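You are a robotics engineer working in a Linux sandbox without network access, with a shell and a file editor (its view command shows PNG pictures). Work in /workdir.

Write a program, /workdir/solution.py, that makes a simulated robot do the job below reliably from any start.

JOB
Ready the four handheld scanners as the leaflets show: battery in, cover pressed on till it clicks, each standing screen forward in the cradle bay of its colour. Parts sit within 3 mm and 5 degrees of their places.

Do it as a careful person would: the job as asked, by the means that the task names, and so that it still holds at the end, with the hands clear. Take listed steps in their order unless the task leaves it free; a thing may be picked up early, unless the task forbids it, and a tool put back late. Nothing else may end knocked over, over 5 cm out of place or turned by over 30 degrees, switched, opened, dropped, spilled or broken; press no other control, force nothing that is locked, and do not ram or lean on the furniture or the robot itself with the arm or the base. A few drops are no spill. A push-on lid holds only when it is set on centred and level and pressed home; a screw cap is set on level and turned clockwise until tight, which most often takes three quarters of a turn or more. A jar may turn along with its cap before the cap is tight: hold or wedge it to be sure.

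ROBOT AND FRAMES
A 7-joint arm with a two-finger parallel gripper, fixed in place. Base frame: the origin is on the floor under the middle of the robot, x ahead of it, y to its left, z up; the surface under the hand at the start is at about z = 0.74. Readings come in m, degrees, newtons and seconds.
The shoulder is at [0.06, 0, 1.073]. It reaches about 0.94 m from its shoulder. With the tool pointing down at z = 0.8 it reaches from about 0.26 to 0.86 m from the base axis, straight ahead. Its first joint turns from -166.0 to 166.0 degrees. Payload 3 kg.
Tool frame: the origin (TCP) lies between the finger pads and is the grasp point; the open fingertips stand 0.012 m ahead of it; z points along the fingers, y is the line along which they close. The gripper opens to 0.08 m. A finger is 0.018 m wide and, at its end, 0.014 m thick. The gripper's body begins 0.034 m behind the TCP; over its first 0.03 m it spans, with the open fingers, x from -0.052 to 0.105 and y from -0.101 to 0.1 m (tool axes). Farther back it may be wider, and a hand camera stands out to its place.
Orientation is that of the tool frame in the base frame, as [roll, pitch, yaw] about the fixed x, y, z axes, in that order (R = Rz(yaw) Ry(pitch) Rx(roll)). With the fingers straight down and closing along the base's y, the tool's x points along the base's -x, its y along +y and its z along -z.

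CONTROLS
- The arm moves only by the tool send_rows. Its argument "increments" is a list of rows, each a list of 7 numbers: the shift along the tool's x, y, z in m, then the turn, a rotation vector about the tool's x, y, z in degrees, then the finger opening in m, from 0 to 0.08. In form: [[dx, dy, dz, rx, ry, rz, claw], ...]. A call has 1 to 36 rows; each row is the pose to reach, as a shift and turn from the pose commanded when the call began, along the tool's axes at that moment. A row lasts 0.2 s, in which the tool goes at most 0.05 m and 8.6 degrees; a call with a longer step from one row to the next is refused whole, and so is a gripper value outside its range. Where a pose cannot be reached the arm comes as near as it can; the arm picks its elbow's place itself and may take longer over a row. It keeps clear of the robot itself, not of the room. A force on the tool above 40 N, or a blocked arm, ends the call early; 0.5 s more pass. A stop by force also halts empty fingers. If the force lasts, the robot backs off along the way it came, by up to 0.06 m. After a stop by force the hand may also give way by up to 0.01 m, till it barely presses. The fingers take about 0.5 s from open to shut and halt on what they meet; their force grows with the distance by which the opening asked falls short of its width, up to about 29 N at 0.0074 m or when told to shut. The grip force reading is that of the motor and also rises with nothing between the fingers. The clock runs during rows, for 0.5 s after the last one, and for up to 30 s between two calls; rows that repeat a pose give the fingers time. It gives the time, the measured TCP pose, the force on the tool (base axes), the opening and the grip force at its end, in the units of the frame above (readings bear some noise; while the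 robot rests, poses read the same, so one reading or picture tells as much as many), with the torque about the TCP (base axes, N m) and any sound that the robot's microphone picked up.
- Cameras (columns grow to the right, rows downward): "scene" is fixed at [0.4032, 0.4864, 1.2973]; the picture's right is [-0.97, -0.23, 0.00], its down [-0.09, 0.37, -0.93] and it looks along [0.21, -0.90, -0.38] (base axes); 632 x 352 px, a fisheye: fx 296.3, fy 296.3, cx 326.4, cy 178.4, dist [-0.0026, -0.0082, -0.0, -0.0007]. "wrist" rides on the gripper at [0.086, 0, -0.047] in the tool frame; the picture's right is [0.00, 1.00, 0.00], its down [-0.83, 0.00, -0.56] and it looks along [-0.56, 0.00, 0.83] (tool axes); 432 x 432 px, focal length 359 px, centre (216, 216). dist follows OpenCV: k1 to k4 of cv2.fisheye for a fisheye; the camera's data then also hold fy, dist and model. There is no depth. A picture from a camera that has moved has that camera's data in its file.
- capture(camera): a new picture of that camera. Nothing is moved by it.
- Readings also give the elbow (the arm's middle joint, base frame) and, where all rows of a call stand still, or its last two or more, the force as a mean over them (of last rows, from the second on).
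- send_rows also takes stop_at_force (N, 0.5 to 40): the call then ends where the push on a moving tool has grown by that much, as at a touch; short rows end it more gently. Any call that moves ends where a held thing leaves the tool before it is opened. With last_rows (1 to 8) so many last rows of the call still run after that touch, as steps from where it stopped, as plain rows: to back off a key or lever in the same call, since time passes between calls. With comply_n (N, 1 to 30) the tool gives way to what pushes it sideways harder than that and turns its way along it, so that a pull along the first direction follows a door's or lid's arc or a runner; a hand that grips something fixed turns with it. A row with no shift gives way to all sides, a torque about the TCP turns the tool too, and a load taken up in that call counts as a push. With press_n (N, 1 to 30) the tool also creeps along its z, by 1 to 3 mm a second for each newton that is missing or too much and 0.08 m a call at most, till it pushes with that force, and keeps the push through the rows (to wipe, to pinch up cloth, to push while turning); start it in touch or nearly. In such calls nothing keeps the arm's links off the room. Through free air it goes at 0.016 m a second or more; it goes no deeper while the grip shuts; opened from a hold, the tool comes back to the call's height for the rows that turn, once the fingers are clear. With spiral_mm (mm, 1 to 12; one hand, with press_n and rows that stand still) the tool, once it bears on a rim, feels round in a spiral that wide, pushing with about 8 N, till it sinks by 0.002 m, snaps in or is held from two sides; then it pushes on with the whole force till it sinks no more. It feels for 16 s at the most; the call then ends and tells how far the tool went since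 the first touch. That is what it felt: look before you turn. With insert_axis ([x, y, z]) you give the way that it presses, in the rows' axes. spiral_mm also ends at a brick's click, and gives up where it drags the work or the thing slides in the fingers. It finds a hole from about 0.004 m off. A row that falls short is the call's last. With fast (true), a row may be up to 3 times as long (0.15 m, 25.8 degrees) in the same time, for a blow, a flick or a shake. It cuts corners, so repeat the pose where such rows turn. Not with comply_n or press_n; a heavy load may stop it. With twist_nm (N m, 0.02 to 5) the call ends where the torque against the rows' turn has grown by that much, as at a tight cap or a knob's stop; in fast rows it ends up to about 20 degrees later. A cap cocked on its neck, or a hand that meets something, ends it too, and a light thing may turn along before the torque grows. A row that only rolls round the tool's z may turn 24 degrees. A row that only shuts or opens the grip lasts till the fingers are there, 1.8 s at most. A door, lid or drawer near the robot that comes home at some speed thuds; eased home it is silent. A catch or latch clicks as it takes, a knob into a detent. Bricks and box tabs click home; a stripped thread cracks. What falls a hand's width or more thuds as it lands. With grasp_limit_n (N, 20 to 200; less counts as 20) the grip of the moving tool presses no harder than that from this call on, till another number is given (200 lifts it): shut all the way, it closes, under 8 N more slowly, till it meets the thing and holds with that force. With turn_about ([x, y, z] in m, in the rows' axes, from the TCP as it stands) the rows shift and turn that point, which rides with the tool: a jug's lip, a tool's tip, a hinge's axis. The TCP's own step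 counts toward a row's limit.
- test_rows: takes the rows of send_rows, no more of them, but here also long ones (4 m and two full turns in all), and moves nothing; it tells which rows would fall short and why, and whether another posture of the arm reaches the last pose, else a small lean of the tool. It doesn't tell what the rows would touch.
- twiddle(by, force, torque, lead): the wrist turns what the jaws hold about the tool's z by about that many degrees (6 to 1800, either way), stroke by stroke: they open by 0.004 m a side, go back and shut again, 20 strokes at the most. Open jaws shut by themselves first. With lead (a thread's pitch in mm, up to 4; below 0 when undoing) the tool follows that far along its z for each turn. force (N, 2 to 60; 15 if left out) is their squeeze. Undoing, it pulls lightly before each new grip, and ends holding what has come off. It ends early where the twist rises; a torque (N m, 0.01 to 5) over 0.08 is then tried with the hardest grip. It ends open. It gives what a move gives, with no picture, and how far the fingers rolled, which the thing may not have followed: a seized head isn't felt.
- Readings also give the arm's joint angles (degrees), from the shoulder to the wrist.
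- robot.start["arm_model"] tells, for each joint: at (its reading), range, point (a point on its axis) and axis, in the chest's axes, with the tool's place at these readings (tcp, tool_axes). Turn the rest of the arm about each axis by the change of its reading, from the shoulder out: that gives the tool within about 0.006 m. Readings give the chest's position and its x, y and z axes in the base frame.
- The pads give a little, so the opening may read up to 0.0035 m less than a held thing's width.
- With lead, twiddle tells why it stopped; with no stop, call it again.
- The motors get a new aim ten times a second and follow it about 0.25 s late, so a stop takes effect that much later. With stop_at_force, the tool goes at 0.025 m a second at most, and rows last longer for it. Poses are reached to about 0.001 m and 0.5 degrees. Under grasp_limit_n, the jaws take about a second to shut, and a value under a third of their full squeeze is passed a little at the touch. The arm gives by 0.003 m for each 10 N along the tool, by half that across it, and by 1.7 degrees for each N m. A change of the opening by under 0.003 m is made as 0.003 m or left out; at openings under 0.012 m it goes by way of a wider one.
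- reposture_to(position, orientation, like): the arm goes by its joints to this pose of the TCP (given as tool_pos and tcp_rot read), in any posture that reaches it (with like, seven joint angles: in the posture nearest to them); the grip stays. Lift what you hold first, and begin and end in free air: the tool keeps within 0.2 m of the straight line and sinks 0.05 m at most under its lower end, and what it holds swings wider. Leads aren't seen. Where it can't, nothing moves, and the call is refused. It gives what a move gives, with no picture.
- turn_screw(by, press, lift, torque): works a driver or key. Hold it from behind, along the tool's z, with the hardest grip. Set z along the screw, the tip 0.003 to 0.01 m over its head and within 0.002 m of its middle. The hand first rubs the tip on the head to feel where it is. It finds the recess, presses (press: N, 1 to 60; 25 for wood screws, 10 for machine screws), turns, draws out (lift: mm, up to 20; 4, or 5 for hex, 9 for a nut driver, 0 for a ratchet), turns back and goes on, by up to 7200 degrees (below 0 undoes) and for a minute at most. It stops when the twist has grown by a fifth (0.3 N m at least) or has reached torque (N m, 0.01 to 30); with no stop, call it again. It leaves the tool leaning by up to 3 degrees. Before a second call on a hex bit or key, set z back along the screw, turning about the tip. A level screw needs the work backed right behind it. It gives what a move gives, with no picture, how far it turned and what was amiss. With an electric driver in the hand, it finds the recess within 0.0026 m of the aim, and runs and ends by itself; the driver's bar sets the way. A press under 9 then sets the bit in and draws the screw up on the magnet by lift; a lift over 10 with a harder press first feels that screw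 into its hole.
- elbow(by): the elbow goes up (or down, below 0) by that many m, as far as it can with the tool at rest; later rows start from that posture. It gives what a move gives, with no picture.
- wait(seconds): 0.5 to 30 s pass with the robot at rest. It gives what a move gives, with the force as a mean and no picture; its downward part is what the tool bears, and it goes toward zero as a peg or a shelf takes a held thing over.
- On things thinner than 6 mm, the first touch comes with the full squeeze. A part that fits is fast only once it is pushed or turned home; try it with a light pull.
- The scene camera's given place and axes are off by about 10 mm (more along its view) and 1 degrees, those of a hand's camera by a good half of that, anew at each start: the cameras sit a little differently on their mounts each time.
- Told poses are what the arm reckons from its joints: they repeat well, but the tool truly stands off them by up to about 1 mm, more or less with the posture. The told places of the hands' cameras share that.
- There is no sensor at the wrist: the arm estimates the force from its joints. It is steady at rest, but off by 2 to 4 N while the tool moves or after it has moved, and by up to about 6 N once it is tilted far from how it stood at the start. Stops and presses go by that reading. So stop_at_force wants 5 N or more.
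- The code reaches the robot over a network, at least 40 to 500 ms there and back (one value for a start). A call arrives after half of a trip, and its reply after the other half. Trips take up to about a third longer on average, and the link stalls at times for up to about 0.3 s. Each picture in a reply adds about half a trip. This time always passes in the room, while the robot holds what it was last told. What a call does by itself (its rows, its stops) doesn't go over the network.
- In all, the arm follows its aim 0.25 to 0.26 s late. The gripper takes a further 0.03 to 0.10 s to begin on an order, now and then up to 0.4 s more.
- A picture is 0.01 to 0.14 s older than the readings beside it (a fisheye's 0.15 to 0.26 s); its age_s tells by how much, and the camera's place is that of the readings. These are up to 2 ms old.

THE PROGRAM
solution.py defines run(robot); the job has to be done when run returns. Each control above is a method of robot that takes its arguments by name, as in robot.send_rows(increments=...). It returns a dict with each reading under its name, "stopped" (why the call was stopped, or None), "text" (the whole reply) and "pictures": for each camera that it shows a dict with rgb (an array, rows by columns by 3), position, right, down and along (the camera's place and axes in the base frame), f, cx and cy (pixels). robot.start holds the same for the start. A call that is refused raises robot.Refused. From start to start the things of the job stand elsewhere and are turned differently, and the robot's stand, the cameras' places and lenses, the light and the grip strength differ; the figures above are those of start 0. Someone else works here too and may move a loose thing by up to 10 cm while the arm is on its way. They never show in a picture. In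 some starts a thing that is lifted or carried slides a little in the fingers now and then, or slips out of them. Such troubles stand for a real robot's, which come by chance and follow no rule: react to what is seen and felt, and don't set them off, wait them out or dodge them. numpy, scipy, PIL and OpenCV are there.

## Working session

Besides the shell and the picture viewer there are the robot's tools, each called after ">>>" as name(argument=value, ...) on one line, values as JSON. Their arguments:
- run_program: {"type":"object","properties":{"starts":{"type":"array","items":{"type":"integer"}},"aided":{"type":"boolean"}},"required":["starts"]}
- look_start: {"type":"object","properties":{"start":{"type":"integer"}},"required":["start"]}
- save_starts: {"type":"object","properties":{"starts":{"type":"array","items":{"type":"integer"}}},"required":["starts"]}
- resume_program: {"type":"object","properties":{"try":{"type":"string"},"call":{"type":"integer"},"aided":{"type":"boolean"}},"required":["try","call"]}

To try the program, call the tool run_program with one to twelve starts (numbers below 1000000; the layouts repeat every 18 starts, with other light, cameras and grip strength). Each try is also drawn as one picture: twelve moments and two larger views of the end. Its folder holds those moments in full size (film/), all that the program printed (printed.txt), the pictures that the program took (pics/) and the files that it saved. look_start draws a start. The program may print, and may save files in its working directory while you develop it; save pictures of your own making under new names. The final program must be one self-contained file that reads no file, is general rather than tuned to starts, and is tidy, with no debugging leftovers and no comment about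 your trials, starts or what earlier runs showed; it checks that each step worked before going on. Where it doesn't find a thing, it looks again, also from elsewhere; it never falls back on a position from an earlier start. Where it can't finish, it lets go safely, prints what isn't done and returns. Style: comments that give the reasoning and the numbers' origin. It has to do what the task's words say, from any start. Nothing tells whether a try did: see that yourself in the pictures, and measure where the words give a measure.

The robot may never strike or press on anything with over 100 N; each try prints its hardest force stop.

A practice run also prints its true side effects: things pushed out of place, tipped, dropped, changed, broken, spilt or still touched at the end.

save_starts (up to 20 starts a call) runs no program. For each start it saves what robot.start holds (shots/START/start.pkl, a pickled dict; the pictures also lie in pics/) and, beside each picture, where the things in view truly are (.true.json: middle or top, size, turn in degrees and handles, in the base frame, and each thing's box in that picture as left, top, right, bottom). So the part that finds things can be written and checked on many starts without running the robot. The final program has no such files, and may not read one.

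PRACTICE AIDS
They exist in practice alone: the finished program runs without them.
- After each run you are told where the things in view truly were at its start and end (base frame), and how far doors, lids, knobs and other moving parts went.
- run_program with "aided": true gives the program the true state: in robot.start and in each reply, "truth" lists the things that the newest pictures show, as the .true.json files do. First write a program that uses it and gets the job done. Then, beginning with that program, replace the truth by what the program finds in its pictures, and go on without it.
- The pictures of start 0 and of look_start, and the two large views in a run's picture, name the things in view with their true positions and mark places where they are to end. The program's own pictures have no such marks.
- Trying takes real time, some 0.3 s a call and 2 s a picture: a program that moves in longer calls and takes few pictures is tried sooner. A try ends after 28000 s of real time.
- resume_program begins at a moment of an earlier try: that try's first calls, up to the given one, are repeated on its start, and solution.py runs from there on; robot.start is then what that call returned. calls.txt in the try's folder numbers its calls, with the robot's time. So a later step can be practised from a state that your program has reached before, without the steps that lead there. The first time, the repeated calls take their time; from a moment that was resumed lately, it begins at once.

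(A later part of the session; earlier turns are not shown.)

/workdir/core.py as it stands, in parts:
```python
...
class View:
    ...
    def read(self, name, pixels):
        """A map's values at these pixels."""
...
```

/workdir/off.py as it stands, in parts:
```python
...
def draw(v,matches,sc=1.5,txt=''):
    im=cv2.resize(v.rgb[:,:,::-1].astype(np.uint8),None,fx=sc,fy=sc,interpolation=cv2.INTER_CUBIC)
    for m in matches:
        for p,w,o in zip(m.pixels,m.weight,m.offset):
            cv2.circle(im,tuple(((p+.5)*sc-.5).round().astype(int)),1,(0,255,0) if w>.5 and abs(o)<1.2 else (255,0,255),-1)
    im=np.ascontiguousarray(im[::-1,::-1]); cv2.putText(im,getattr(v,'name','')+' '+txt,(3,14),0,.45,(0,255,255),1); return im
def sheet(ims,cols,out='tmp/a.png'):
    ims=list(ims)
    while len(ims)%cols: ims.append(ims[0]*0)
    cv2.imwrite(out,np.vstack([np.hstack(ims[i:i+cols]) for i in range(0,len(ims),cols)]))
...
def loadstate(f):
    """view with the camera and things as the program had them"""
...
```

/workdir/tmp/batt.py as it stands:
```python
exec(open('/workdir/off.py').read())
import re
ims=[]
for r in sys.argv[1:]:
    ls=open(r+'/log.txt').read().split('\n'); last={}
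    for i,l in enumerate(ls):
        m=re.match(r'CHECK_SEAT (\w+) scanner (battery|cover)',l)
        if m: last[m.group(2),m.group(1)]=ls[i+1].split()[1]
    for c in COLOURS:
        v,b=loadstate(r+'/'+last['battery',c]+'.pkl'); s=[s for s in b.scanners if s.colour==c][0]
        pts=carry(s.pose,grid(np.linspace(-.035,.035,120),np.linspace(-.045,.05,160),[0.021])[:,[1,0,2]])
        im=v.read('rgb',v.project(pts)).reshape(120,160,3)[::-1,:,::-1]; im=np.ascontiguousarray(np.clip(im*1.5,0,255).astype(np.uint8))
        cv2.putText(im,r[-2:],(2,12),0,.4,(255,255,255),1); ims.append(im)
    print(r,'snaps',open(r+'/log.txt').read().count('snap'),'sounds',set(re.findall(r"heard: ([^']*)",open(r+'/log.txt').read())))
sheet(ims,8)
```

>>> run_program(starts=[2,3,6,10,15,0,17,8], aided=true)

```text
start 2: the program ran to its end; ended at 1198 s after 617 calls; force stops 0; side effects: none; picture: runs/030_start2/film.png
truly, at the start (base frame, m): yellow handheld scanner middle [0.327, 0.386, 0.752], turned -168.0 degrees; blue battery middle [0.126, 0.795, 0.748], turned 146.0 degrees; red handheld scanner middle [0.237, 0.565, 0.752], turned 146.0 degrees; blue battery middle [0.059, 0.701, 0.748], turned -145.0 degrees; green handheld scanner middle [0.455, 0.229, 0.752], turned 93.0 degrees; blue battery middle [0.193, 0.686, 0.748], turned -146.0 degrees; white handheld scanner middle [0.36, 0.658, 0.752], turned 54.0 degrees; blue battery middle [0.214, 0.765, 0.748], turned 69.0 degrees; black battery cover middle [0.657, 0.374, 0.746], turned 133.0 degrees; black battery cover middle [0.745, 0.207, 0.746], turned 129.0 degrees; black battery cover middle [0.567, 0.471, 0.746], turned 26.0 degrees; black battery cover middle [0.732, 0.33,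 0.746], turned 74.0 degrees
truly, at the end (base frame, m): yellow handheld scanner middle [0.459, 0.716, 0.831], turned 135.0 degrees; red handheld scanner middle [0.521, 0.653, 0.831], turned 135.0 degrees; green handheld scanner middle [0.583, 0.591, 0.831], turned 135.0 degrees; white handheld scanner middle [0.645, 0.529, 0.831], turned 135.0 degrees; black battery cover middle [0.472, 0.729, 0.835], turned 135.0 degrees
Setback: there is no way to take the cover.
Setback: there is no way to take the cover.
Setback: there is no way to take the cover.
Setback: there is no way to take the cover.
Setback: there is no way to take the battery.
Setback: no cover can be reached.
Setback: no cover can be reached.
Setback: no cover can be reached.
Setback: no cover can be reached.
Setback: the yellow scanner slipped out of the fingers.
Setback: there is no way to take the cover.
Setback: the cover does not keep still.

start 3: the program ran to its end; ended at 1401 s after 666 calls; force stops 0; side effects: none; picture: runs/030_start3/film.png
truly, at the start (base frame, m): yellow handheld scanner middle [0.468, -0.126, 0.752], turned -167.0 degrees; blue battery middle [0.728, 0.393, 0.748], turned -173.0 degrees; red handheld scanner middle [0.449, 0.383, 0.752], turned 112.0 degrees; blue battery middle [0.715, 0.524, 0.748], turned 150.0 degrees; green handheld scanner middle [0.636, 0.008, 0.752], turned 90.0 degrees; blue battery middle [0.513, 0.521, 0.748], turned 179.0 degrees; white handheld scanner middle [0.608, 0.127, 0.752], turned -2.0 degrees; blue battery middle [0.566, 0.336, 0.748], turned 1.0 degrees; black battery cover middle [0.679, -0.091, 0.746], turned 153.0 degrees; black battery cover middle [0.686, -0.288, 0.746], turned 13.0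 degrees; black battery cover middle [0.503, 0.046, 0.746], turned 136.0 degrees; black battery cover middle [0.775, -0.167, 0.746], turned -91.0 degrees
truly, at the end (base frame, m): yellow handheld scanner middle [0.781, 0.281, 0.831], turned 90.0 degrees; red handheld scanner middle [0.781, 0.194, 0.831], turned 90.0 degrees; green handheld scanner middle [0.781, 0.105, 0.831], turned 90.0 degrees; white handheld scanner middle [0.781, 0.018, 0.831], turned 90.0 degrees; black battery cover middle [0.799, 0.018, 0.835], turned -90.0 degrees; black battery cover middle [0.799, 0.281, 0.835], turned 90.0 degrees; black battery cover middle [0.799, 0.105, 0.835], turned -90.0 degrees
Setback: there is no way to take the cover.
Setback: there is no way to take the cover.
Setback: there is no way to take the cover.
Setback: there is no way to take the cover.
Setback: there is no way to take the battery.
Setback: the fingers did not get the battery.
Setback: there is no way to take the battery.
Setback: the green scanner cannot be reached.
Setback: the green scanner cannot be reached.
Setback: the green scanner cannot be reached.
Setback: the green scanner cannot be reached.
Setback: the red scanner slipped out of the fingers.
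Setback: the red scanner slipped out of the fingers.
Setback: there is no way to take the cover.

start 6: the program ran to its end; ended at 1086 s after 571 calls; force stops 0; side effects: none; picture: runs/030_start6/film.png
truly, at the start (base frame, m): yellow handheld scanner middle [0.624, 0.066, 0.752], turned 91.0 degrees; blue battery middle [0.498, 0.069, 0.748], turned 159.0 degrees; red handheld scanner middle [0.464, 0.287, 0.752], turned 95.0 degrees; blue battery middle [0.475, 0.199, 0.748], turned 71.0 degrees; green handheld scanner middle [0.611, -0.026, 0.752], turned 76.0 degrees; blue battery middle [0.572, 0.376, 0.748], turned -42.0 degrees; white handheld scanner middle [0.633, 0.167, 0.752], turned 91.0 degrees; blue battery middle [0.532, 0.473, 0.748], turned -174.0 degrees; black battery cover middle [0.512, -0.188, 0.746], turned -56.0 degrees; black battery cover middle [0.606, -0.15, 0.746], turned 3.0 degrees; black battery cover middle [0.693, -0.349, 0.746], turned 166.0 degrees; black battery cover middle [0.693, -0.153, 0.746], turned 155.0 degrees
truly, at the end (base frame, m): yellow handheld scanner middle [0.781, 0.231, 0.831], turned 90.0 degrees; red handheld scanner middle [0.78, 0.143, 0.831], turned 90.0 degrees; green handheld scanner middle [0.781, 0.055, 0.831], turned 90.0 degrees; white handheld scanner middle [0.78, -0.033, 0.831], turned 90.0 degrees; black battery cover middle [0.799, 0.231, 0.835], turned -90.0 degrees
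Setback: there is no way to take the cover.
Setback: there is no way to take the cover.
Setback: there is no way to take the cover.
Setback: there is no way to take the cover.
Setback: there is no way to take the battery.
Setback: there is no way to take the cover.
Setback: the yellow scanner slipped out of the fingers.
Setback: the yellow scanner slipped out of the fingers.

start 10: the program ran to its end; ended at 1238 s after 617 calls; force stops 0; side effects: none; picture: runs/030_start10/film.png
truly, at the start (base frame, m): yellow handheld scanner middle [0.633, 0.006, 0.752], turned 79.0 degrees; blue battery middle [0.681, 0.33, 0.748], turned 87.0 degrees; red handheld scanner middle [0.566, 0.238, 0.752], turned -24.0 degrees; blue battery middle [0.786, 0.394, 0.748], turned -33.0 degrees; green handheld scanner middle [0.685, -0.295, 0.752], turned 0.0 degrees; blue battery middle [0.448, 0.329, 0.748], turned -119.0 degrees; white handheld scanner middle [0.551, 0.106, 0.752], turned -88.0 degrees; blue battery middle [0.644, 0.486, 0.748], turned 85.0 degrees; black battery cover middle [0.479, -0.024, 0.746], turned -79.0 degrees; black battery cover middle [0.6, -0.344, 0.746], turned 145.0 degrees; black battery cover middle [0.788, -0.252, 0.746], turned -137.0 degrees; black battery cover middle [0.482, -0.11, 0.746], turned -11.0 degrees
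truly, at the end (base frame, m): yellow handheld scanner middle [0.78, 0.183, 0.831], turned 90.0 degrees; red handheld scanner middle [0.78, 0.095, 0.831], turned 90.0 degrees; green handheld scanner middle [0.78, 0.007, 0.831], turned 90.0 degrees; white handheld scanner middle [0.781, -0.081, 0.831], turned 90.0 degrees; black battery cover middle [0.799, 0.183, 0.835], turned -90.0 degrees
Setback: there is no way to take the battery.
Setback: the fingers met something beside the battery.
Setback: the battery is no longer where it was.
Setback: there is no way to take the battery.
Setback: there is no way to take the cover.
Setback: the yellow scanner slipped out of the fingers.
Setback: the yellow scanner slipped out of the fingers.

start 15: the program ran to its end; ended at 1031 s after 591 calls; force stops 0; side effects: none; picture: runs/030_start15/film.png
truly, at the start (base frame, m): yellow handheld scanner middle [0.602, 0.045, 0.752], turned 90.0 degrees; blue battery middle [0.65, 0.417, 0.748], turned -157.0 degrees; red handheld scanner middle [0.549, 0.277, 0.752], turned -126.0 degrees; blue battery middle [0.679, 0.201, 0.748], turned 180.0 degrees; green handheld scanner middle [0.597, -0.039, 0.752], turned 91.0 degrees; blue battery middle [0.407, 0.328, 0.748], turned -112.0 degrees; white handheld scanner middle [0.558, 0.122, 0.752], turned -87.0 degrees; blue battery middle [0.517, 0.53, 0.748], turned 19.0 degrees; black battery cover middle [0.668, -0.311, 0.746], turned -99.0 degrees; black battery cover middle [0.382, -0.159, 0.746], turned 178.0 degrees; black battery cover middle [0.46, -0.043, 0.746], turned 173.0 degrees; black battery cover middle [0.725, -0.216, 0.746], turned -111.0 degrees
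truly, at the end (base frame, m): yellow handheld scanner middle [0.781, 0.232, 0.831], turned 90.0 degrees; red handheld scanner middle [0.78, 0.143, 0.831], turned 90.0 degrees; green handheld scanner middle [0.78, 0.056, 0.831], turned 90.0 degrees; white handheld scanner middle [0.78, -0.031, 0.831], turned 90.0 degrees; black battery cover middle [0.799, 0.143, 0.835], turned 90.0 degrees; black battery cover middle [0.798, -0.031, 0.835], turned 90.0 degrees; black battery cover middle [0.799, 0.232, 0.835], turned 90.0 degrees; black battery cover middle [0.799, 0.056, 0.835], turned -90.0 degrees
Setback: there is no way to take the battery.
Setback: there is no way to take the cover.
Setback: the yellow scanner slipped out of the fingers.
Setback: the yellow scanner slipped out of the fingers.

start 0: the program ran to its end; ended at 1109 s after 606 calls; force stops 0; side effects: none; picture: runs/030_start0/film.png
truly, at the start (base frame, m): yellow handheld scanner middle [0.513, 0.062, 0.752], turned -88.0 degrees; blue battery middle [0.507, 0.487, 0.748], turned -6.0 degrees; red handheld scanner middle [0.691, 0.319, 0.752], turned 150.0 degrees; blue battery middle [0.664, 0.45, 0.748], turned 92.0 degrees; green handheld scanner middle [0.628, -0.019, 0.752], turned 87.0 degrees; blue battery middle [0.47, 0.343, 0.748], turned 150.0 degrees; white handheld scanner middle [0.586, 0.15, 0.752], turned 84.0 degrees; blue battery middle [0.574, 0.396, 0.748], turned 175.0 degrees; black battery cover middle [0.429, -0.211, 0.746], turned 28.0 degrees; black battery cover middle [0.609, -0.221, 0.746], turned -104.0 degrees; black battery cover middle [0.557, -0.125, 0.746], turned -132.0 degrees; black battery cover middle [0.767, -0.279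, 0.746], turned -38.0 degrees
truly, at the end (base frame, m): yellow handheld scanner middle [0.781, 0.231, 0.831], turned 90.0 degrees; red handheld scanner middle [0.78, 0.143, 0.831], turned 90.0 degrees; green handheld scanner middle [0.78, 0.056, 0.831], turned 90.0 degrees; white handheld scanner middle [0.78, -0.032, 0.831], turned 90.0 degrees; black battery cover middle [0.799, 0.056, 0.835], turned 90.0 degrees; black battery cover middle [0.799, 0.143, 0.835], turned -90.0 degrees; black battery cover middle [0.799, 0.231, 0.835], turned 90.0 degrees
Setback: there is no way to take the battery.
Setback: there is no way to take the cover.
Setback: the yellow scanner slipped out of the fingers.
Setback: the green scanner slipped out of the fingers.

start 17: the program ran to its end; ended at 1261 s after 645 calls; force stops 1, the hardest at 40 N; side effects: none; picture: runs/030_start17/film.png
truly, at the start (base frame, m): yellow handheld scanner middle [0.628, -0.091, 0.752], turned 94.0 degrees; blue battery middle [0.47, -0.019, 0.748], turned 44.0 degrees; red handheld scanner middle [0.5, 0.166, 0.752], turned -11.0 degrees; blue battery middle [0.403, 0.186, 0.748], turned 178.0 degrees; green handheld scanner middle [0.628, -0.23, 0.752], turned 44.0 degrees; blue battery middle [0.65, 0.141, 0.748], turned -173.0 degrees; white handheld scanner middle [0.625, 0.008, 0.752], turned 85.0 degrees; blue battery middle [0.612, 0.35, 0.748], turned 101.0 degrees; black battery cover middle [0.451, -0.169, 0.746], turned -80.0 degrees; black battery cover middle [0.474, -0.394, 0.746], turned -13.0 degrees; black battery cover middle [0.609, -0.358, 0.746], turned 68.0 degrees
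truly, at the end (base frame, m): yellow handheld scanner middle [0.78, 0.082, 0.831], turned 91.0 degrees; red handheld scanner middle [0.78, -0.007, 0.831], turned 90.0 degrees; green handheld scanner middle [0.781, -0.094, 0.831], turned 90.0 degrees; white handheld scanner middle [0.781, -0.182, 0.831], turned 90.0 degrees; black battery cover middle [0.799, -0.094, 0.835], turned 90.0 degrees; black battery cover middle [0.799, -0.183, 0.835], turned -90.0 degrees
Setback: there is no way to take the battery.
Setback: the fingers did not get the battery.
Setback: there is no way to take the cover.
Setback: the cover slipped out of the fingers.
Setback: the fingers did not get the red scanner.
Setback: the yellow scanner slipped out of the fingers.
Setback: the white scanner slipped out of the fingers.
Setback: the white scanner slipped out of the fingers.

start 8: the program ran to its end; ended at 839 s after 479 calls; force stops 0; side effects: none; picture: runs/030_start8/film.png
truly, at the start (base frame, m): yellow handheld scanner middle [0.534, 0.12, 0.752], turned 121.0 degrees; blue battery middle [0.572, 0.323, 0.748], turned 152.0 degrees; red handheld scanner middle [0.62, 0.232, 0.752], turned 90.0 degrees; blue battery middle [0.43, 0.246, 0.748], turned -127.0 degrees; green handheld scanner middle [0.626, -0.023, 0.752], turned 82.0 degrees; blue battery middle [0.504, 0.476, 0.748], turned -88.0 degrees; white handheld scanner middle [0.707, 0.327, 0.752], turned 98.0 degrees; blue battery middle [0.598, 0.419, 0.748], turned -161.0 degrees; black battery cover middle [0.518, -0.142, 0.746], turned 11.0 degrees; black battery cover middle [0.528, -0.238, 0.746], turned -18.0 degrees; black battery cover middle [0.639, -0.114, 0.746],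 turned -81.0 degrees; black battery cover middle [0.696, -0.215, 0.746], turned 9.0 degrees
truly, at the end (base frame, m): yellow handheld scanner middle [0.781, 0.231, 0.831], turned 90.0 degrees; red handheld scanner middle [0.78, 0.144, 0.831], turned 90.0 degrees; green handheld scanner middle [0.78, 0.056, 0.831], turned 90.0 degrees; white handheld scanner middle [0.779, -0.032, 0.831], turned 90.0 degrees; black battery cover middle [0.799, 0.231, 0.835], turned 90.0 degrees
Setback: the battery is no longer where it was.
Setback: the battery is not to be found.
Setback: the battery is not to be found.
Setback: the battery is not to be found.
Setback: the battery is not to be found.
Setback: there is no way to take the cover.
Setback: the cover does not keep still.
Setback: the yellow scanner slipped out of the fingers.
Setback: the yellow scanner slipped out of the fingers.
```

```bash
cd /workdir && python3 tmp/batt.py runs/030_start* ; grep -n -B14 -A6 "above 40\|force on the tool.*40\|exceed" runs/030_start17/log.txt | cut -c1-230 | head -60; grep -n "stopped in" runs/030_start17/log.txt | grep -v "changed by as much\|left the tool" | cut -c1-330
```

```text
runs/030_start0 snaps 4 sounds {'snap'}
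runs/030_start10 snaps 4 sounds {'snap'}
runs/030_start15 snaps 4 sounds {'snap'}
runs/030_start17 snaps 4 sounds {'snap'}
runs/030_start2 snaps 4 sounds {'snap'}
runs/030_start3 snaps 4 sounds {'snap'}
runs/030_start6 snaps 4 sounds {'snap'}
runs/030_start8 snaps 4 sounds {'snap'}
762-  -> seek []
763-SET_DOWN cpu 45
764-SEEK cpu 45
765-  -> seek []
766-SET_DOWN cpu 45
767-SHIFT red scanner cpu 45
768-REACH_FOR red scanner cpu 45
769-SET_DOWN cpu 45
770-   c436 send 17  t 850.0 [501.1, 166.0, 837.7] F [1.1, 1.5, 1.4] o 0.08 0.1 q [32, 13, -10, 143, 6, 24, -63] ['mean force: [0.9, 1.39, 1.17]']
771-  LOOK v107 c437
772-   c438 send 2  t 851.6 [501.1, 166.0, 837.7] F [1.0, 1.4, 1.4] o 0.069 0.0 q [32, 13, -10, 143, 6, 24, -63] 
773-   c439 send 18 {'stop_at_force': 7} t 855.9 [501.5, 166.6, 757.8] F [1.5, 0.7, -0.4] o 0.069 0.0 q [28, 27, -5, 140, 10, 14, -66] 
774-  -> lower [0.1, 0.3, 0.2] [-0.18, 0.0]
775-  -> reach_for ([0.472, 20.647, 0.758, 58.833, 0.0], (0.0694), (0.0554))
776:   c440 send 2  t 856.8 [501.4, 166.5, 758.3] F [1.2, 1.6, 0.4] o 0.0612 5.6 q [28, 26, -5, 140, 10, 14, -67] ['stops so far: 1, the hardest at 40 N', 'stopped in row 1: the force on the tool passed its limit at 40 N (the read
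777-   c441 send 2  t 857.9 [501.4, 166.7, 757.7] F [1.9, 0.8, 0.7] o 0.0689 0.1 q [28, 27, -5, 140, 10, 14, -67] ['stops so far: 1, the hardest at 40 N']
778-!! SETBACK the fingers did not get the red scanner
779-RECOVER cpu 46
780-   c442 send 6  t 859.8 [500.7, 167.2, 841.1] F [1.4, 1.1, 1.0] o 0.0689 0.1 q [30, 13, -9, 143, 4, 24, -62] ['stops so far: 1, the hardest at 40 N']
781-SEEK cpu 46
782-INSPECT cpu 46
776:   c440 send 2  t 856.8 [501.4, 166.5, 758.3] F [1.2, 1.6, 0.4] o 0.0612 5.6 q [28, 26, -5, 140, 10, 14, -67] ['stops so far: 1, the hardest at 40 N', 'stopped in row 1: the force on the tool passed its limit at 40 N (the readings are from after the stop); the commanded pose is now the measured one']
```

```bash
cd /workdir && n=$(grep -n "green scanner cannot be reached" runs/030_start3/log.txt | head -1 | cut -d: -f1); sed -n $((n-28)),$((n+22))p runs/030_start3/log.txt | cut -c1-200
```

```text
   c329 send 4  t 698.5 [444.5, 380.8, 861.1] F [-0.8, 0.0, 0.0] o 0.058 0.1 q [30, 19, 14, 129, -8, 33, 28] 
CHECK_SEAT red scanner cover cpu 36
  LOOK v080 c330
    fit measure_scanner red scanner q 0.85 seen 0.58 d ([-0.2, 0.8, 0.0], [0.0, 0.0, -0.2]) ('T', 'red handh', [-0.2, -1.1, 1.1], 112.0, 0)
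    fit check_seat cover q 1.00 seen 1.00 d ([-0.0, -0.1, -0.1], [0.2, 0.2, 0.4]) ('T', 'black bat', [0.4, -0.4, 1.5], 113.0, 0)
SEEK cpu 36
  -> seek []
FIT green scanner cover cpu 36
FETCH cover cpu 36
SET_DOWN cpu 36
REACH_FOR cover cpu 36
SET_DOWN cpu 36
   c331 send 24  t 704.9 [696.5, -256.9, 835.4] F [-0.8, 1.2, -1.1] o 0.08 0.1 q [-9, 42, -15, 94, 13, 46, 43] 
   c332 send 4  t 706.5 [688.2, -289.7, 834.7] F [1.0, 0.0, -0.4] o 0.08 0.0 q [-12, 43, -15, 92, 15, 46, 44] ['mean force: [0.8, -0.18, -0.32]']
  LOOK v081 c333
    face cover upright ('T', 'black bat', [0.7, -0.3, 1.4], 13.0, 0)
   c334 send 2  t 708.5 [686.4, -288.4, 834.6] F [1.0, -0.4, 0.0] o 0.06 0.1 q [-12, 43, -15, 93, 15, 46, 44] 
   c335 send 17 {'stop_at_force': 7} t 712.8 [686.4, -288.3, 754.7] F [-0.9, 1.2, 0.3] o 0.06 0.0 q [-13, 52, -13, 90, 17, 40, 43] 
  -> lower [-0.3, -0.0, -0.7] [0.06, -0.0]
  -> reach_for ([0.69, -24.701, 0.755, -52.356, 0.0], (0.06), (0.046))
   c336 send 2  t 714.7 [686.5, -288.5, 754.8] F [-1.3, 1.1, 0.5] o 0.0457 24.8 q [-13, 52, -14, 90, 16, 40, 43] 
   c337 send 4  t 716.4 [686.8, -288.5, 811.9] F [-1.1, -0.6, -1.1] o 0.0457 24.7 q [-12, 45, -15, 92, 15, 44, 44] 
LINE_UP green scanner cover cpu 36
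   c338 send 17  t 720.8 [632.9, 8.1, 820.0] F [1.2, -0.1, -0.1] o 0.0457 24.9 q [-1, 27, 2, 122, -1, 31, 1] ['mean force: [0.72, -0.02, 0.24]']
  LOOK v082 c339
MEASURE_PART cpu 36
  -> measure_part (True, ([0.4, -0.4, 6.9], [180.0, 0.0, 0.0]), 0)
    fit measure_scanner green scanner q 0.85 seen 0.53 d ([0.1, -0.3, 0.1], [0.0, 0.0, 0.0]) ('T', 'green han', [0.4, 0.3, 1.6], 90.0, 0)
!! SETBACK the green scanner cannot be reached
RECOVER cpu 36
   c340 send 3  t 722.9 [633.0, 8.0, 841.0] F [-0.3, -0.2, -2.2] o 0.0457 25.3 q [-1, 25, 2, 122, -1, 33, 1] 
SEEK cpu 36
  -> seek []
FIT green scanner cover cpu 36
LINE_UP green scanner cover cpu 36
!! SETBACK the green scanner cannot be reached
RECOVER cpu 36
   c341 send 2  t 724.2 [632.9, 8.0, 840.8] F [-0.3, -0.2, -2.2] o 0.0457 24.8 q [-1, 25, 2, 122, -1, 33, 1] 
SEEK cpu 36
  -> seek []
FIT green scanner cover cpu 36
LINE_UP green scanner cover cpu 36
!! SETBACK the green scanner cannot be reached
RECOVER cpu 36
   c342 send 2  t 725.5 [632.9, 8.0, 840.8] F [-0.3, -0.2, -2.2] o 0.0457 24.8 q [-1, 25, 2, 122, -1, 33, 1] 
SEEK cpu 36
  -> seek []
FIT green scanner cover cpu 36
LINE_UP green scanner cover cpu 36
!! SETBACK the green scanner cannot be reached
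SEEK cpu 36
```

```bash
cd /workdir && for s in 2 8; do n=$(grep -n "does not keep still" runs/030_start$s/log.txt | head -1 | cut -d: -f1); sed -n $((n-26)),$((n+1))p runs/030_start$s/log.txt | cut -c1-170; echo; done
```

```text
   c512 send 24 {'stop_at_force': 7} t 1008.1 [545.1, 121.3, 819.8] F [0.8, 0.9, 0.1] o 0.0458 43.9 q [3, 20, 10, 137, -8, 24, 6] 
   c513 send 7 {'stop_at_force': 7} t 1010.2 [545.8, 120.5, 809.9] F [1.0, -2.7, 2.9] o 0.0458 43.8 q [3, 21, 10, 136, -9, 23, 6] ["stopped in row 7: the force on the too
  -> lower [0.7, -0.5, 2.4] [-0.1, -0.1]
   c514 send 2  t 1011.5 [545.8, 120.6, 809.9] F [0.9, -2.4, 2.1] o 0.0577 0.0 q [3, 21, 10, 136, -9, 23, 7] ['mean force: [0.92, -2.46, 2.15]']
   c515 send 4  t 1013.1 [545.5, 120.9, 889.6] F [0.2, -0.1, 0.8] o 0.0577 0.0 q [1, 10, 13, 137, -4, 34, 3] 
  LOOK v121 c516
REACH_FOR cover cpu 48
SET_DOWN cpu 48
   c517 send 5  t 1015.4 [507.2, 110.8, 911.4] F [2.6, -0.5, 0.3] o 0.0798 0.1 q [1, 1, 13, 145, 0, 34, 1] ['mean force: [2.21, -0.54, 0.23]']
   c518 elbo 0 {'by': 0.3} t 1016.4 [507.2, 110.8, 911.4] F [2.6, -0.4, 0.3] o 0.0798 0.0 q [1, 1, 13, 145, 0, 34, 1] ['out of reach, approached as far as the arm can: ro
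   c519 send 8  t 1019.0 [506.9, 110.6, 881.7] F [0.2, -0.2, -0.6] o 0.0798 0.0 q [33, 8, -21, 161, -9, -18, 9] ['mean force: [0.17, -0.56, -0.5]']
  LOOK v122 c520
   c521 send 8  t 1022.2 [545.4, 120.0, 889.0] F [0.9, -0.7, 1.5] o 0.0798 0.0 q [-4, 10, 18, 138, -5, 33, 4] ['mean force: [0.37, -0.72, 0.77]']
  LOOK v123 c522
   c523 send 5  t 1024.5 [506.2, 110.7, 911.6] F [1.6, -0.7, 1.8] o 0.0798 0.1 q [-5, 1, 19, 145, 0, 34, 1] ['mean force: [1.26, -0.73, 1.7]']
   c524 elbo 0 {'by': 0.3} t 1025.5 [506.3, 110.8, 911.6] F [1.6, -0.8, 1.8] o 0.0798 0.1 q [-5, 1, 19, 145, 0, 34, 1] ['out of reach, approached as far as the arm can: r
   c525 send 8  t 1028.3 [506.5, 110.9, 881.8] F [0.8, 0.3, -0.6] o 0.0798 0.1 q [38, 8, -28, 160, -16, -18, 14] ['mean force: [0.77, -0.07, -0.19]']
  LOOK v124 c526
   c527 send 8  t 1031.7 [544.8, 120.0, 890.2] F [0.4, -0.3, 0.4] o 0.0798 0.0 q [-12, 10, 25, 138, -8, 34, 6] ['mean force: [0.29, -0.37, 0.48]']
  LOOK v125 c528
   c529 elbo 0 {'by': 0.3} t 1033.2 [544.8, 120.0, 890.2] F [0.5, -0.1, 0.5] o 0.0798 0.2 q [-12, 10, 25, 138, -8, 34, 6] ['out of reach, approached as far as the arm can
   c530 send 5  t 1035.0 [506.9, 110.5, 911.6] F [-0.1, 0.0, 0.2] o 0.0798 0.0 q [-13, 1, 27, 145, -1, 34, 1] ['mean force: [0.22, -0.06, 0.16]']
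   c531 elbo 0 {'by': 0.3} t 1036.0 [507.0, 110.5, 911.6] F [0.0, 0.1, 0.2] o 0.0798 0.0 q [-13, 1, 27, 145, -1, 34, 1] ['out of reach, approached as far as the arm can: 
   c532 elbo 0 {'by': 0.3} t 1037.0 [507.0, 110.5, 911.6] F [0.1, 0.1, 0.2] o 0.0798 0.1 q [-13, 1, 27, 145, -1, 34, 1] ['out of reach, approached as far as the arm can: 
   c533 send 8  t 1040.0 [506.5, 110.5, 881.3] F [1.8, -1.1, -0.5] o 0.0798 0.2 q [16, 7, -2, 161, -1, -18, 1] ['mean force: [1.48, -1.17, -0.01]']
  LOOK v126 c534
!! SETBACK the cover does not keep still
RECOVER cpu 50

  -> lower [0.4, 0.2, 2.3] [0.1, -0.1]
   c258 send 2  t 462.0 [454.3, -307.6, 808.7] F [-1.3, -0.2, 1.9] o 0.058 0.0 q [-19, 22, -16, 136, 15, 23, -11] 
   c259 send 4  t 463.4 [453.8, -307.2, 888.2] F [-0.7, -0.7, 0.1] o 0.058 0.0 q [-16, 10, -22, 137, 6, 34, -5] 
  LOOK v067 c260
REACH_FOR cover cpu 26
SET_DOWN cpu 26
   c261 elbo 0 {'by': 0.3} t 464.8 [453.8, -307.2, 888.2] F [-0.7, -0.5, 0.0] o 0.058 0.0 q [-16, 10, -22, 137, 6, 34, -5] ['out of reach, approached as far as the arm ca
   c262 send 5  t 466.4 [422.1, -283.5, 910.2] F [-0.8, -2.2, 1.2] o 0.0798 0.0 q [-15, 1, -23, 145, 0, 34, 0] ['mean force: [-1.2, -1.8, 1.1]']
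   c263 elbo 0 {'by': 0.3} t 467.3 [422.1, -283.5, 910.2] F [-0.7, -2.3, 1.2] o 0.0798 0.0 q [-15, 1, -23, 145, 0, 34, 0] ['out of reach, approached as far as the arm can
   c264 elbo 0 {'by': 0.3} t 468.2 [422.1, -283.5, 910.2] F [-0.8, -2.1, 1.3] o 0.0798 0.1 q [-15, 1, -23, 145, 0, 34, 0] ['out of reach, approached as far as the arm can
   c265 send 8  t 471.0 [421.9, -283.6, 880.3] F [-1.2, -1.0, 0.3] o 0.0798 0.1 q [-70, 9, 37, 160, 23, -19, -20] ['mean force: [-1.19, -0.85, 0.48]']
  LOOK v068 c266
   c267 send 8  t 474.5 [453.7, -308.0, 888.6] F [-1.9, -0.4, 1.2] o 0.0798 0.0 q [-3, 11, -34, 137, 11, 34, -8] ['mean force: [-1.84, 0.07, 0.96]']
  LOOK v069 c268
   c269 elbo 0 {'by': 0.3} t 475.9 [453.6, -308.0, 888.6] F [-1.9, -0.4, 1.1] o 0.0798 0.0 q [-3, 11, -34, 137, 11, 34, -8] ['out of reach, approached as far as the arm c
   c270 send 5  t 477.6 [422.4, -283.9, 910.6] F [0.2, -0.1, 1.1] o 0.0798 0.1 q [-1, 1, -37, 145, 1, 34, -1] ['mean force: [-0.06, 0.08, 1.11]']
   c271 elbo 0 {'by': 0.3} t 478.5 [422.5, -284.0, 910.5] F [0.2, 0.0, 1.1] o 0.0798 0.0 q [-1, 1, -37, 145, 1, 34, -1] ['out of reach, approached as far as the arm can: 
   c272 elbo 0 {'by': 0.3} t 479.4 [422.5, -284.0, 910.6] F [0.1, -0.1, 1.2] o 0.0798 0.1 q [-1, 1, -37, 145, 1, 34, -1] ['out of reach, approached as far as the arm can:
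   c273 send 8  t 482.4 [422.4, -283.6, 880.5] F [-0.7, -0.5, 2.0] o 0.0798 0.1 q [-41, 8, 3, 161, 1, -19, -1] ['mean force: [-0.36, -0.79, 2.2]']
  LOOK v070 c274
   c275 send 8  t 485.2 [453.7, -308.3, 888.9] F [-1.1, 0.5, -0.6] o 0.0798 0.0 q [-25, 10, -13, 137, 4, 33, -3] ['mean force: [-1.19, 0.4, -0.46]']
  LOOK v071 c276
   c277 send 5  t 487.2 [422.1, -283.6, 910.4] F [0.0, 0.8, 1.1] o 0.0798 0.1 q [-24, 1, -14, 145, 0, 34, 0] ['mean force: [-0.3, 0.59, 1.13]']
   c278 elbo 0 {'by': 0.3} t 488.1 [422.2, -283.6, 910.4] F [-0.1, 0.6, 1.3] o 0.0798 0.1 q [-24, 1, -14, 145, 0, 34, 0] ['out of reach, approached as far as the arm can:
   c279 send 8  t 490.4 [422.5, -283.1, 880.9] F [-0.4, -1.6, 0.7] o 0.0798 0.1 q [-41, 8, 4, 161, 3, -19, -2] ['mean force: [-0.28, -1.67, 1.12]']
  LOOK v072 c280
!! SETBACK the cover does not keep still
RECOVER cpu 28
```

```bash
cd /workdir && sed -n 776,812p runs/030_start17/log.txt | cut -c1-200; cat > tmp/e13.py <<'E'
exec(open('/workdir/off.py').read())
ims=[]
for k in (107,108,109):
    v,b=loadstate('runs/030_start17/v%03d.pkl'%k)
    ims.append(draw(v,[],1.0))
    print(k,[(t['name'][:10],t['centre'],t['yaw'],t['tilt']) for t in v.truth if np.hypot(t['centre'][0]-.5,t['centre'][1]-.166)<0.16])
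sheet(ims,3)
E
python3 tmp/e13.py
```

```text
   c440 send 2  t 856.8 [501.4, 166.5, 758.3] F [1.2, 1.6, 0.4] o 0.0612 5.6 q [28, 26, -5, 140, 10, 14, -67] ['stops so far: 1, the hardest at 40 N', 'stopped in row 1: the force on the tool passed i
   c441 send 2  t 857.9 [501.4, 166.7, 757.7] F [1.9, 0.8, 0.7] o 0.0689 0.1 q [28, 27, -5, 140, 10, 14, -67] ['stops so far: 1, the hardest at 40 N']
!! SETBACK the fingers did not get the red scanner
RECOVER cpu 46
   c442 send 6  t 859.8 [500.7, 167.2, 841.1] F [1.4, 1.1, 1.0] o 0.0689 0.1 q [30, 13, -9, 143, 4, 24, -62] ['stops so far: 1, the hardest at 40 N']
SEEK cpu 46
INSPECT cpu 46
   c443 send 8  t 862.1 [499.6, 166.9, 981.3] F [0.7, 1.7, -0.3] o 0.0689 0.0 q [30, -6, -9, 140, -2, 46, -58] ['stops so far: 1, the hardest at 40 N']
   c444 send 23  t 867.5 [453.9, 232.3, 1024.5] F [-0.2, 3.6, -0.4] o 0.0689 0.1 q [28, -12, 0, 139, 10, 54, 77] ['mean force: [-0.06, 3.29, -0.27]', 'stops so far: 1, the hardest at 40 N']
  LOOK v108 c445
   c446 send 14  t 871.4 [425.9, 137.7, 1024.8] F [0.3, 2.0, -1.2] o 0.0689 0.1 q [30, -20, -9, 145, -3, 63, 3] ['mean force: [0.11, 1.84, -1.13]', 'stops so far: 1, the hardest at 40 N']
  LOOK v109 c447
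   c448 send 14  t 875.2 [509.4, 85.6, 1026.0] F [1.0, 1.7, -0.6] o 0.0689 0.0 q [33, -12, -19, 138, -15, 55, -73] ['mean force: [1.06, 1.69, -0.43]', 'stops so far: 1, the hardest at 40 N']
  LOOK v110 c449
   c450 send 17  t 879.7 [580.5, 181.9, 1025.1] F [0.1, 2.8, 0.1] o 0.0689 0.0 q [41, 0, -22, 128, -2, 44, -170] ['mean force: [0.24, 2.67, 0.01]', 'stops so far: 1, the hardest at 40 N']
  LOOK v111 c451
    fit contradicted white scanner q 0.76 seen 1.00 d ([0.6, -1.4, -0.3], [0.0, 0.0, 0.1]) ('T', 'white han', [-0.7, 0.6, 1.6], 85.0, 0)
    fit in_berth red scanner q 0.00 seen 0.03 d ([0.0, -0.0, 0.0], [-0.0, 0.0, 0.0]) ('T', 'black bat', [157.6, -16.3, 61.9], -94.0, 0)
    fit in_berth red scanner q 0.00 seen 0.00 d ([0.0, -0.0, 0.0], [-0.0, 0.0, 0.0]) ('T', 'black bat', [157.6, -16.3, 61.9], -94.0, 0)
    fit in_berth red scanner q 0.00 seen 0.00 d ([0.0, -0.0, 0.0], [-0.0, 0.0, 0.0]) ('T', 'black bat', [157.6, -16.3, 61.9], -94.0, 0)
    fit in_berth red scanner q 0.00 seen 0.00 d ([0.0, -0.0, 0.0], [-0.0, 0.0, 0.0]) ('T', 'black bat', [157.6, -16.3, 61.9], -94.0, 0)
    fit contradicted white scanner q 0.76 seen 1.00 d ([-0.3, 0.3, 0.1], [0.0, 0.0, 0.0]) ('T', 'white han', [-0.5, 0.3, 1.2], 85.0, 0)
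  -> seek []
SET_DOWN cpu 51
SHIFT red scanner cpu 51
REACH_FOR red scanner cpu 51
SET_DOWN cpu 51
   c452 elbo 0 {'by': 0.3} t 886.0 [580.5, 181.9, 1025.1] F [0.1, 2.7, 0.1] o 0.0689 0.1 q [41, 0, -22, 128, -2, 44, -170] ['out of reach, approached as far as the arm can: row 1', 'stops so far: 1, t
   c453 send 19  t 890.5 [500.6, 166.7, 837.4] F [0.7, 1.7, -0.6] o 0.0799 0.0 q [49, 15, -26, 143, 15, 25, -70] ['mean force: [0.63, 1.64, -0.57]', 'stops so far: 1, the hardest at 40 N']
  LOOK v112 c454
   c455 send 2  t 892.2 [500.6, 166.7, 837.4] F [0.7, 1.7, -0.6] o 0.0689 0.0 q [49, 15, -26, 143, 15, 25, -70] ['stops so far: 1, the hardest at 40 N']
   c456 send 17 {'stop_at_force': 7} t 896.4 [500.6, 165.8, 757.7] F [1.2, 1.8, -0.8] o 0.0689 0.1 q [41, 28, -16, 139, 28, 16, -80] ['stops so far: 1, the hardest at 40 N']
  -> lower [0.0, -0.1, 0.1] [0.05, -0.0]
  -> reach_for ([0.471, 20.635, 0.758, 59.115, 0.0], (0.0694), (0.0554))
   c457 send 2  t 897.8 [500.5, 165.9, 757.7] F [1.3, 1.2, -0.8] o 0.0558 41.7 q [41, 28, -16, 139, 28, 16, -80] ['stops so far: 1, the hardest at 40 N']
   c458 send 4  t 899.3 [500.6, 165.9, 815.7] F [1.1, 1.6, -2.8] o 0.0558 42.7 q [47, 18, -23, 142, 19, 22, -73] ['stops so far: 1, the hardest at 40 N']
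SET_DOWN cpu 51
107 [('red handhe', [0.501, 0.167, 0.752], -11.0, 0), ('blue batte', [0.502, 0.171, 0.764], 169.0, 0), ('black batt', [0.502, 0.171, 0.77], 169.0, 0)]
108 [('red handhe', [0.501, 0.167, 0.752], -10.0, 0), ('blue batte', [0.502, 0.171, 0.764], 170.0, 0), ('black batt', [0.501, 0.171, 0.77], 170.0, 0)]
109 [('red handhe', [0.501, 0.167, 0.752], -10.0, 0), ('blue batte', [0.502, 0.171, 0.764], 170.0, 0), ('black batt', [0.501, 0.171, 0.77], 170.0, 0)]
```

View /workdir/tmp/a.png

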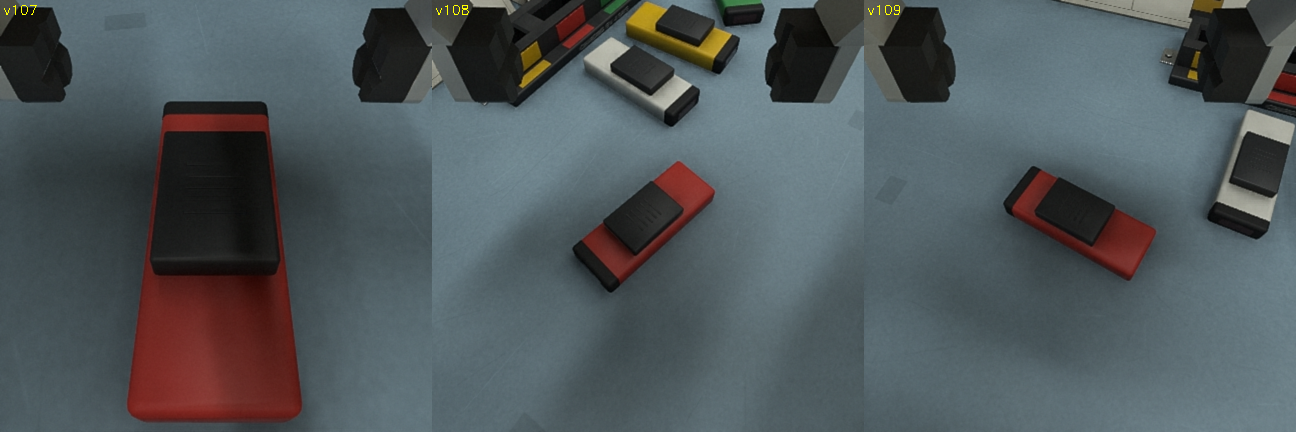

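```bash
cd /workdir && grep -n "passed its limit" runs/*/log.txt | cut -c1-260; grep -c "" runs/*/log.txt | wc -l; for f in $(grep -l "passed its limit" runs/*/log.txt); do grep -B5 -m1 "passed its limit" $f | cut -c1-200; done
```

```text
runs/015_start6/log.txt:263:   c146 send 14 {'stop_at_force': 7} t 250.9 [584.1, -130.5, 752.9] F [-0.4, 0.0, -0.8] o 0.0459 33.1 q [-2, 34, -10, 126, 15, 21, -11] ['stops so far: 1, the hardest at 40 N', 'stopped in row 14: the force on the tool passed its li
runs/022_start0/log.txt:4425:   c2920 send 13 {'stop_at_force': 7} t 6026.9 [507.5, 302.1, 764.3] F [0.2, 0.6, -2.7] o 0.0559 28.7 q [22, 32, 10, 127, -14, 22, -35] ['stops so far: 1, the hardest at 40 N', 'stopped in row 13: the force on the tool passed its l
runs/030_start17/log.txt:776:   c440 send 2  t 856.8 [501.4, 166.5, 758.3] F [1.2, 1.6, 0.4] o 0.0612 5.6 q [28, 26, -5, 140, 10, 14, -67] ['stops so far: 1, the hardest at 40 N', 'stopped in row 1: the force on the tool passed its limit at 40 N (the readings 
149
  LOOK v043 c144
MEASURE_HOLD cpu 13
    fit measure_hold cover q 1.00 seen 0.48 d ([-0.1, -0.1, 0.1], [0.0, 0.0, -0.0]) ('T', 'black bat', [-1.2, -0.9, 0.7], 75.0, 0)
  -> measure_hold (True, ([0.1, -0.3, 6.1], [-180.0, 0.0, -180.0]), ([-0.1, -0.3, 1.9], [0.0, 0.0, -0.0]))
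   c145 send 4  t 247.4 [584.1, -130.6, 811.8] F [0.7, 1.1, -0.7] o 0.0459 33.3 q [0, 25, -13, 128, 12, 27, -8] ['mean force: [0.71, 1.05, -0.69]']
   c146 send 14 {'stop_at_force': 7} t 250.9 [584.1, -130.5, 752.9] F [-0.4, 0.0, -0.8] o 0.0459 33.1 q [-2, 34, -10, 126, 15, 21, -11] ['stops so far: 1, the hardest at 40 N', 'stopped in row 14: the
   c2916 send 2  t 6019.2 [694.0, 321.3, 764.3] F [0.2, 1.4, -0.5] o 0.0559 28.9 q [20, 53, 8, 84, -9, 43, -28] 
   c2917 send 4  t 6020.6 [693.9, 320.8, 821.7] F [0.9, 1.1, -2.3] o 0.0559 28.6 q [20, 47, 9, 87, -8, 47, -29] 
SET_DOWN cpu 1963
   c2918 send 9  t 6023.2 [507.8, 301.6, 821.7] F [0.3, 0.0, -1.7] o 0.0559 28.9 q [18, 24, 15, 129, -12, 28, -36] ['mean force: [-0.13, -0.06, -1.88]']
  LOOK v637 c2919
   c2920 send 13 {'stop_at_force': 7} t 6026.9 [507.5, 302.1, 764.3] F [0.2, 0.6, -2.7] o 0.0559 28.7 q [22, 32, 10, 127, -14, 22, -35] ['stops so far: 1, the hardest at 40 N', 'stopped in row 13: the
  LOOK v107 c437
   c438 send 2  t 851.6 [501.1, 166.0, 837.7] F [1.0, 1.4, 1.4] o 0.069 0.0 q [32, 13, -10, 143, 6, 24, -63] 
   c439 send 18 {'stop_at_force': 7} t 855.9 [501.5, 166.6, 757.8] F [1.5, 0.7, -0.4] o 0.069 0.0 q [28, 27, -5, 140, 10, 14, -66] 
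  -> lower [0.1, 0.3, 0.2] [-0.18, 0.0]
  -> reach_for ([0.472, 20.647, 0.758, 58.833, 0.0], (0.0694), (0.0554))
   c440 send 2  t 856.8 [501.4, 166.5, 758.3] F [1.2, 1.6, 0.4] o 0.0612 5.6 q [28, 26, -5, 140, 10, 14, -67] ['stops so far: 1, the hardest at 40 N', 'stopped in row 1: the force on the tool passed i
```

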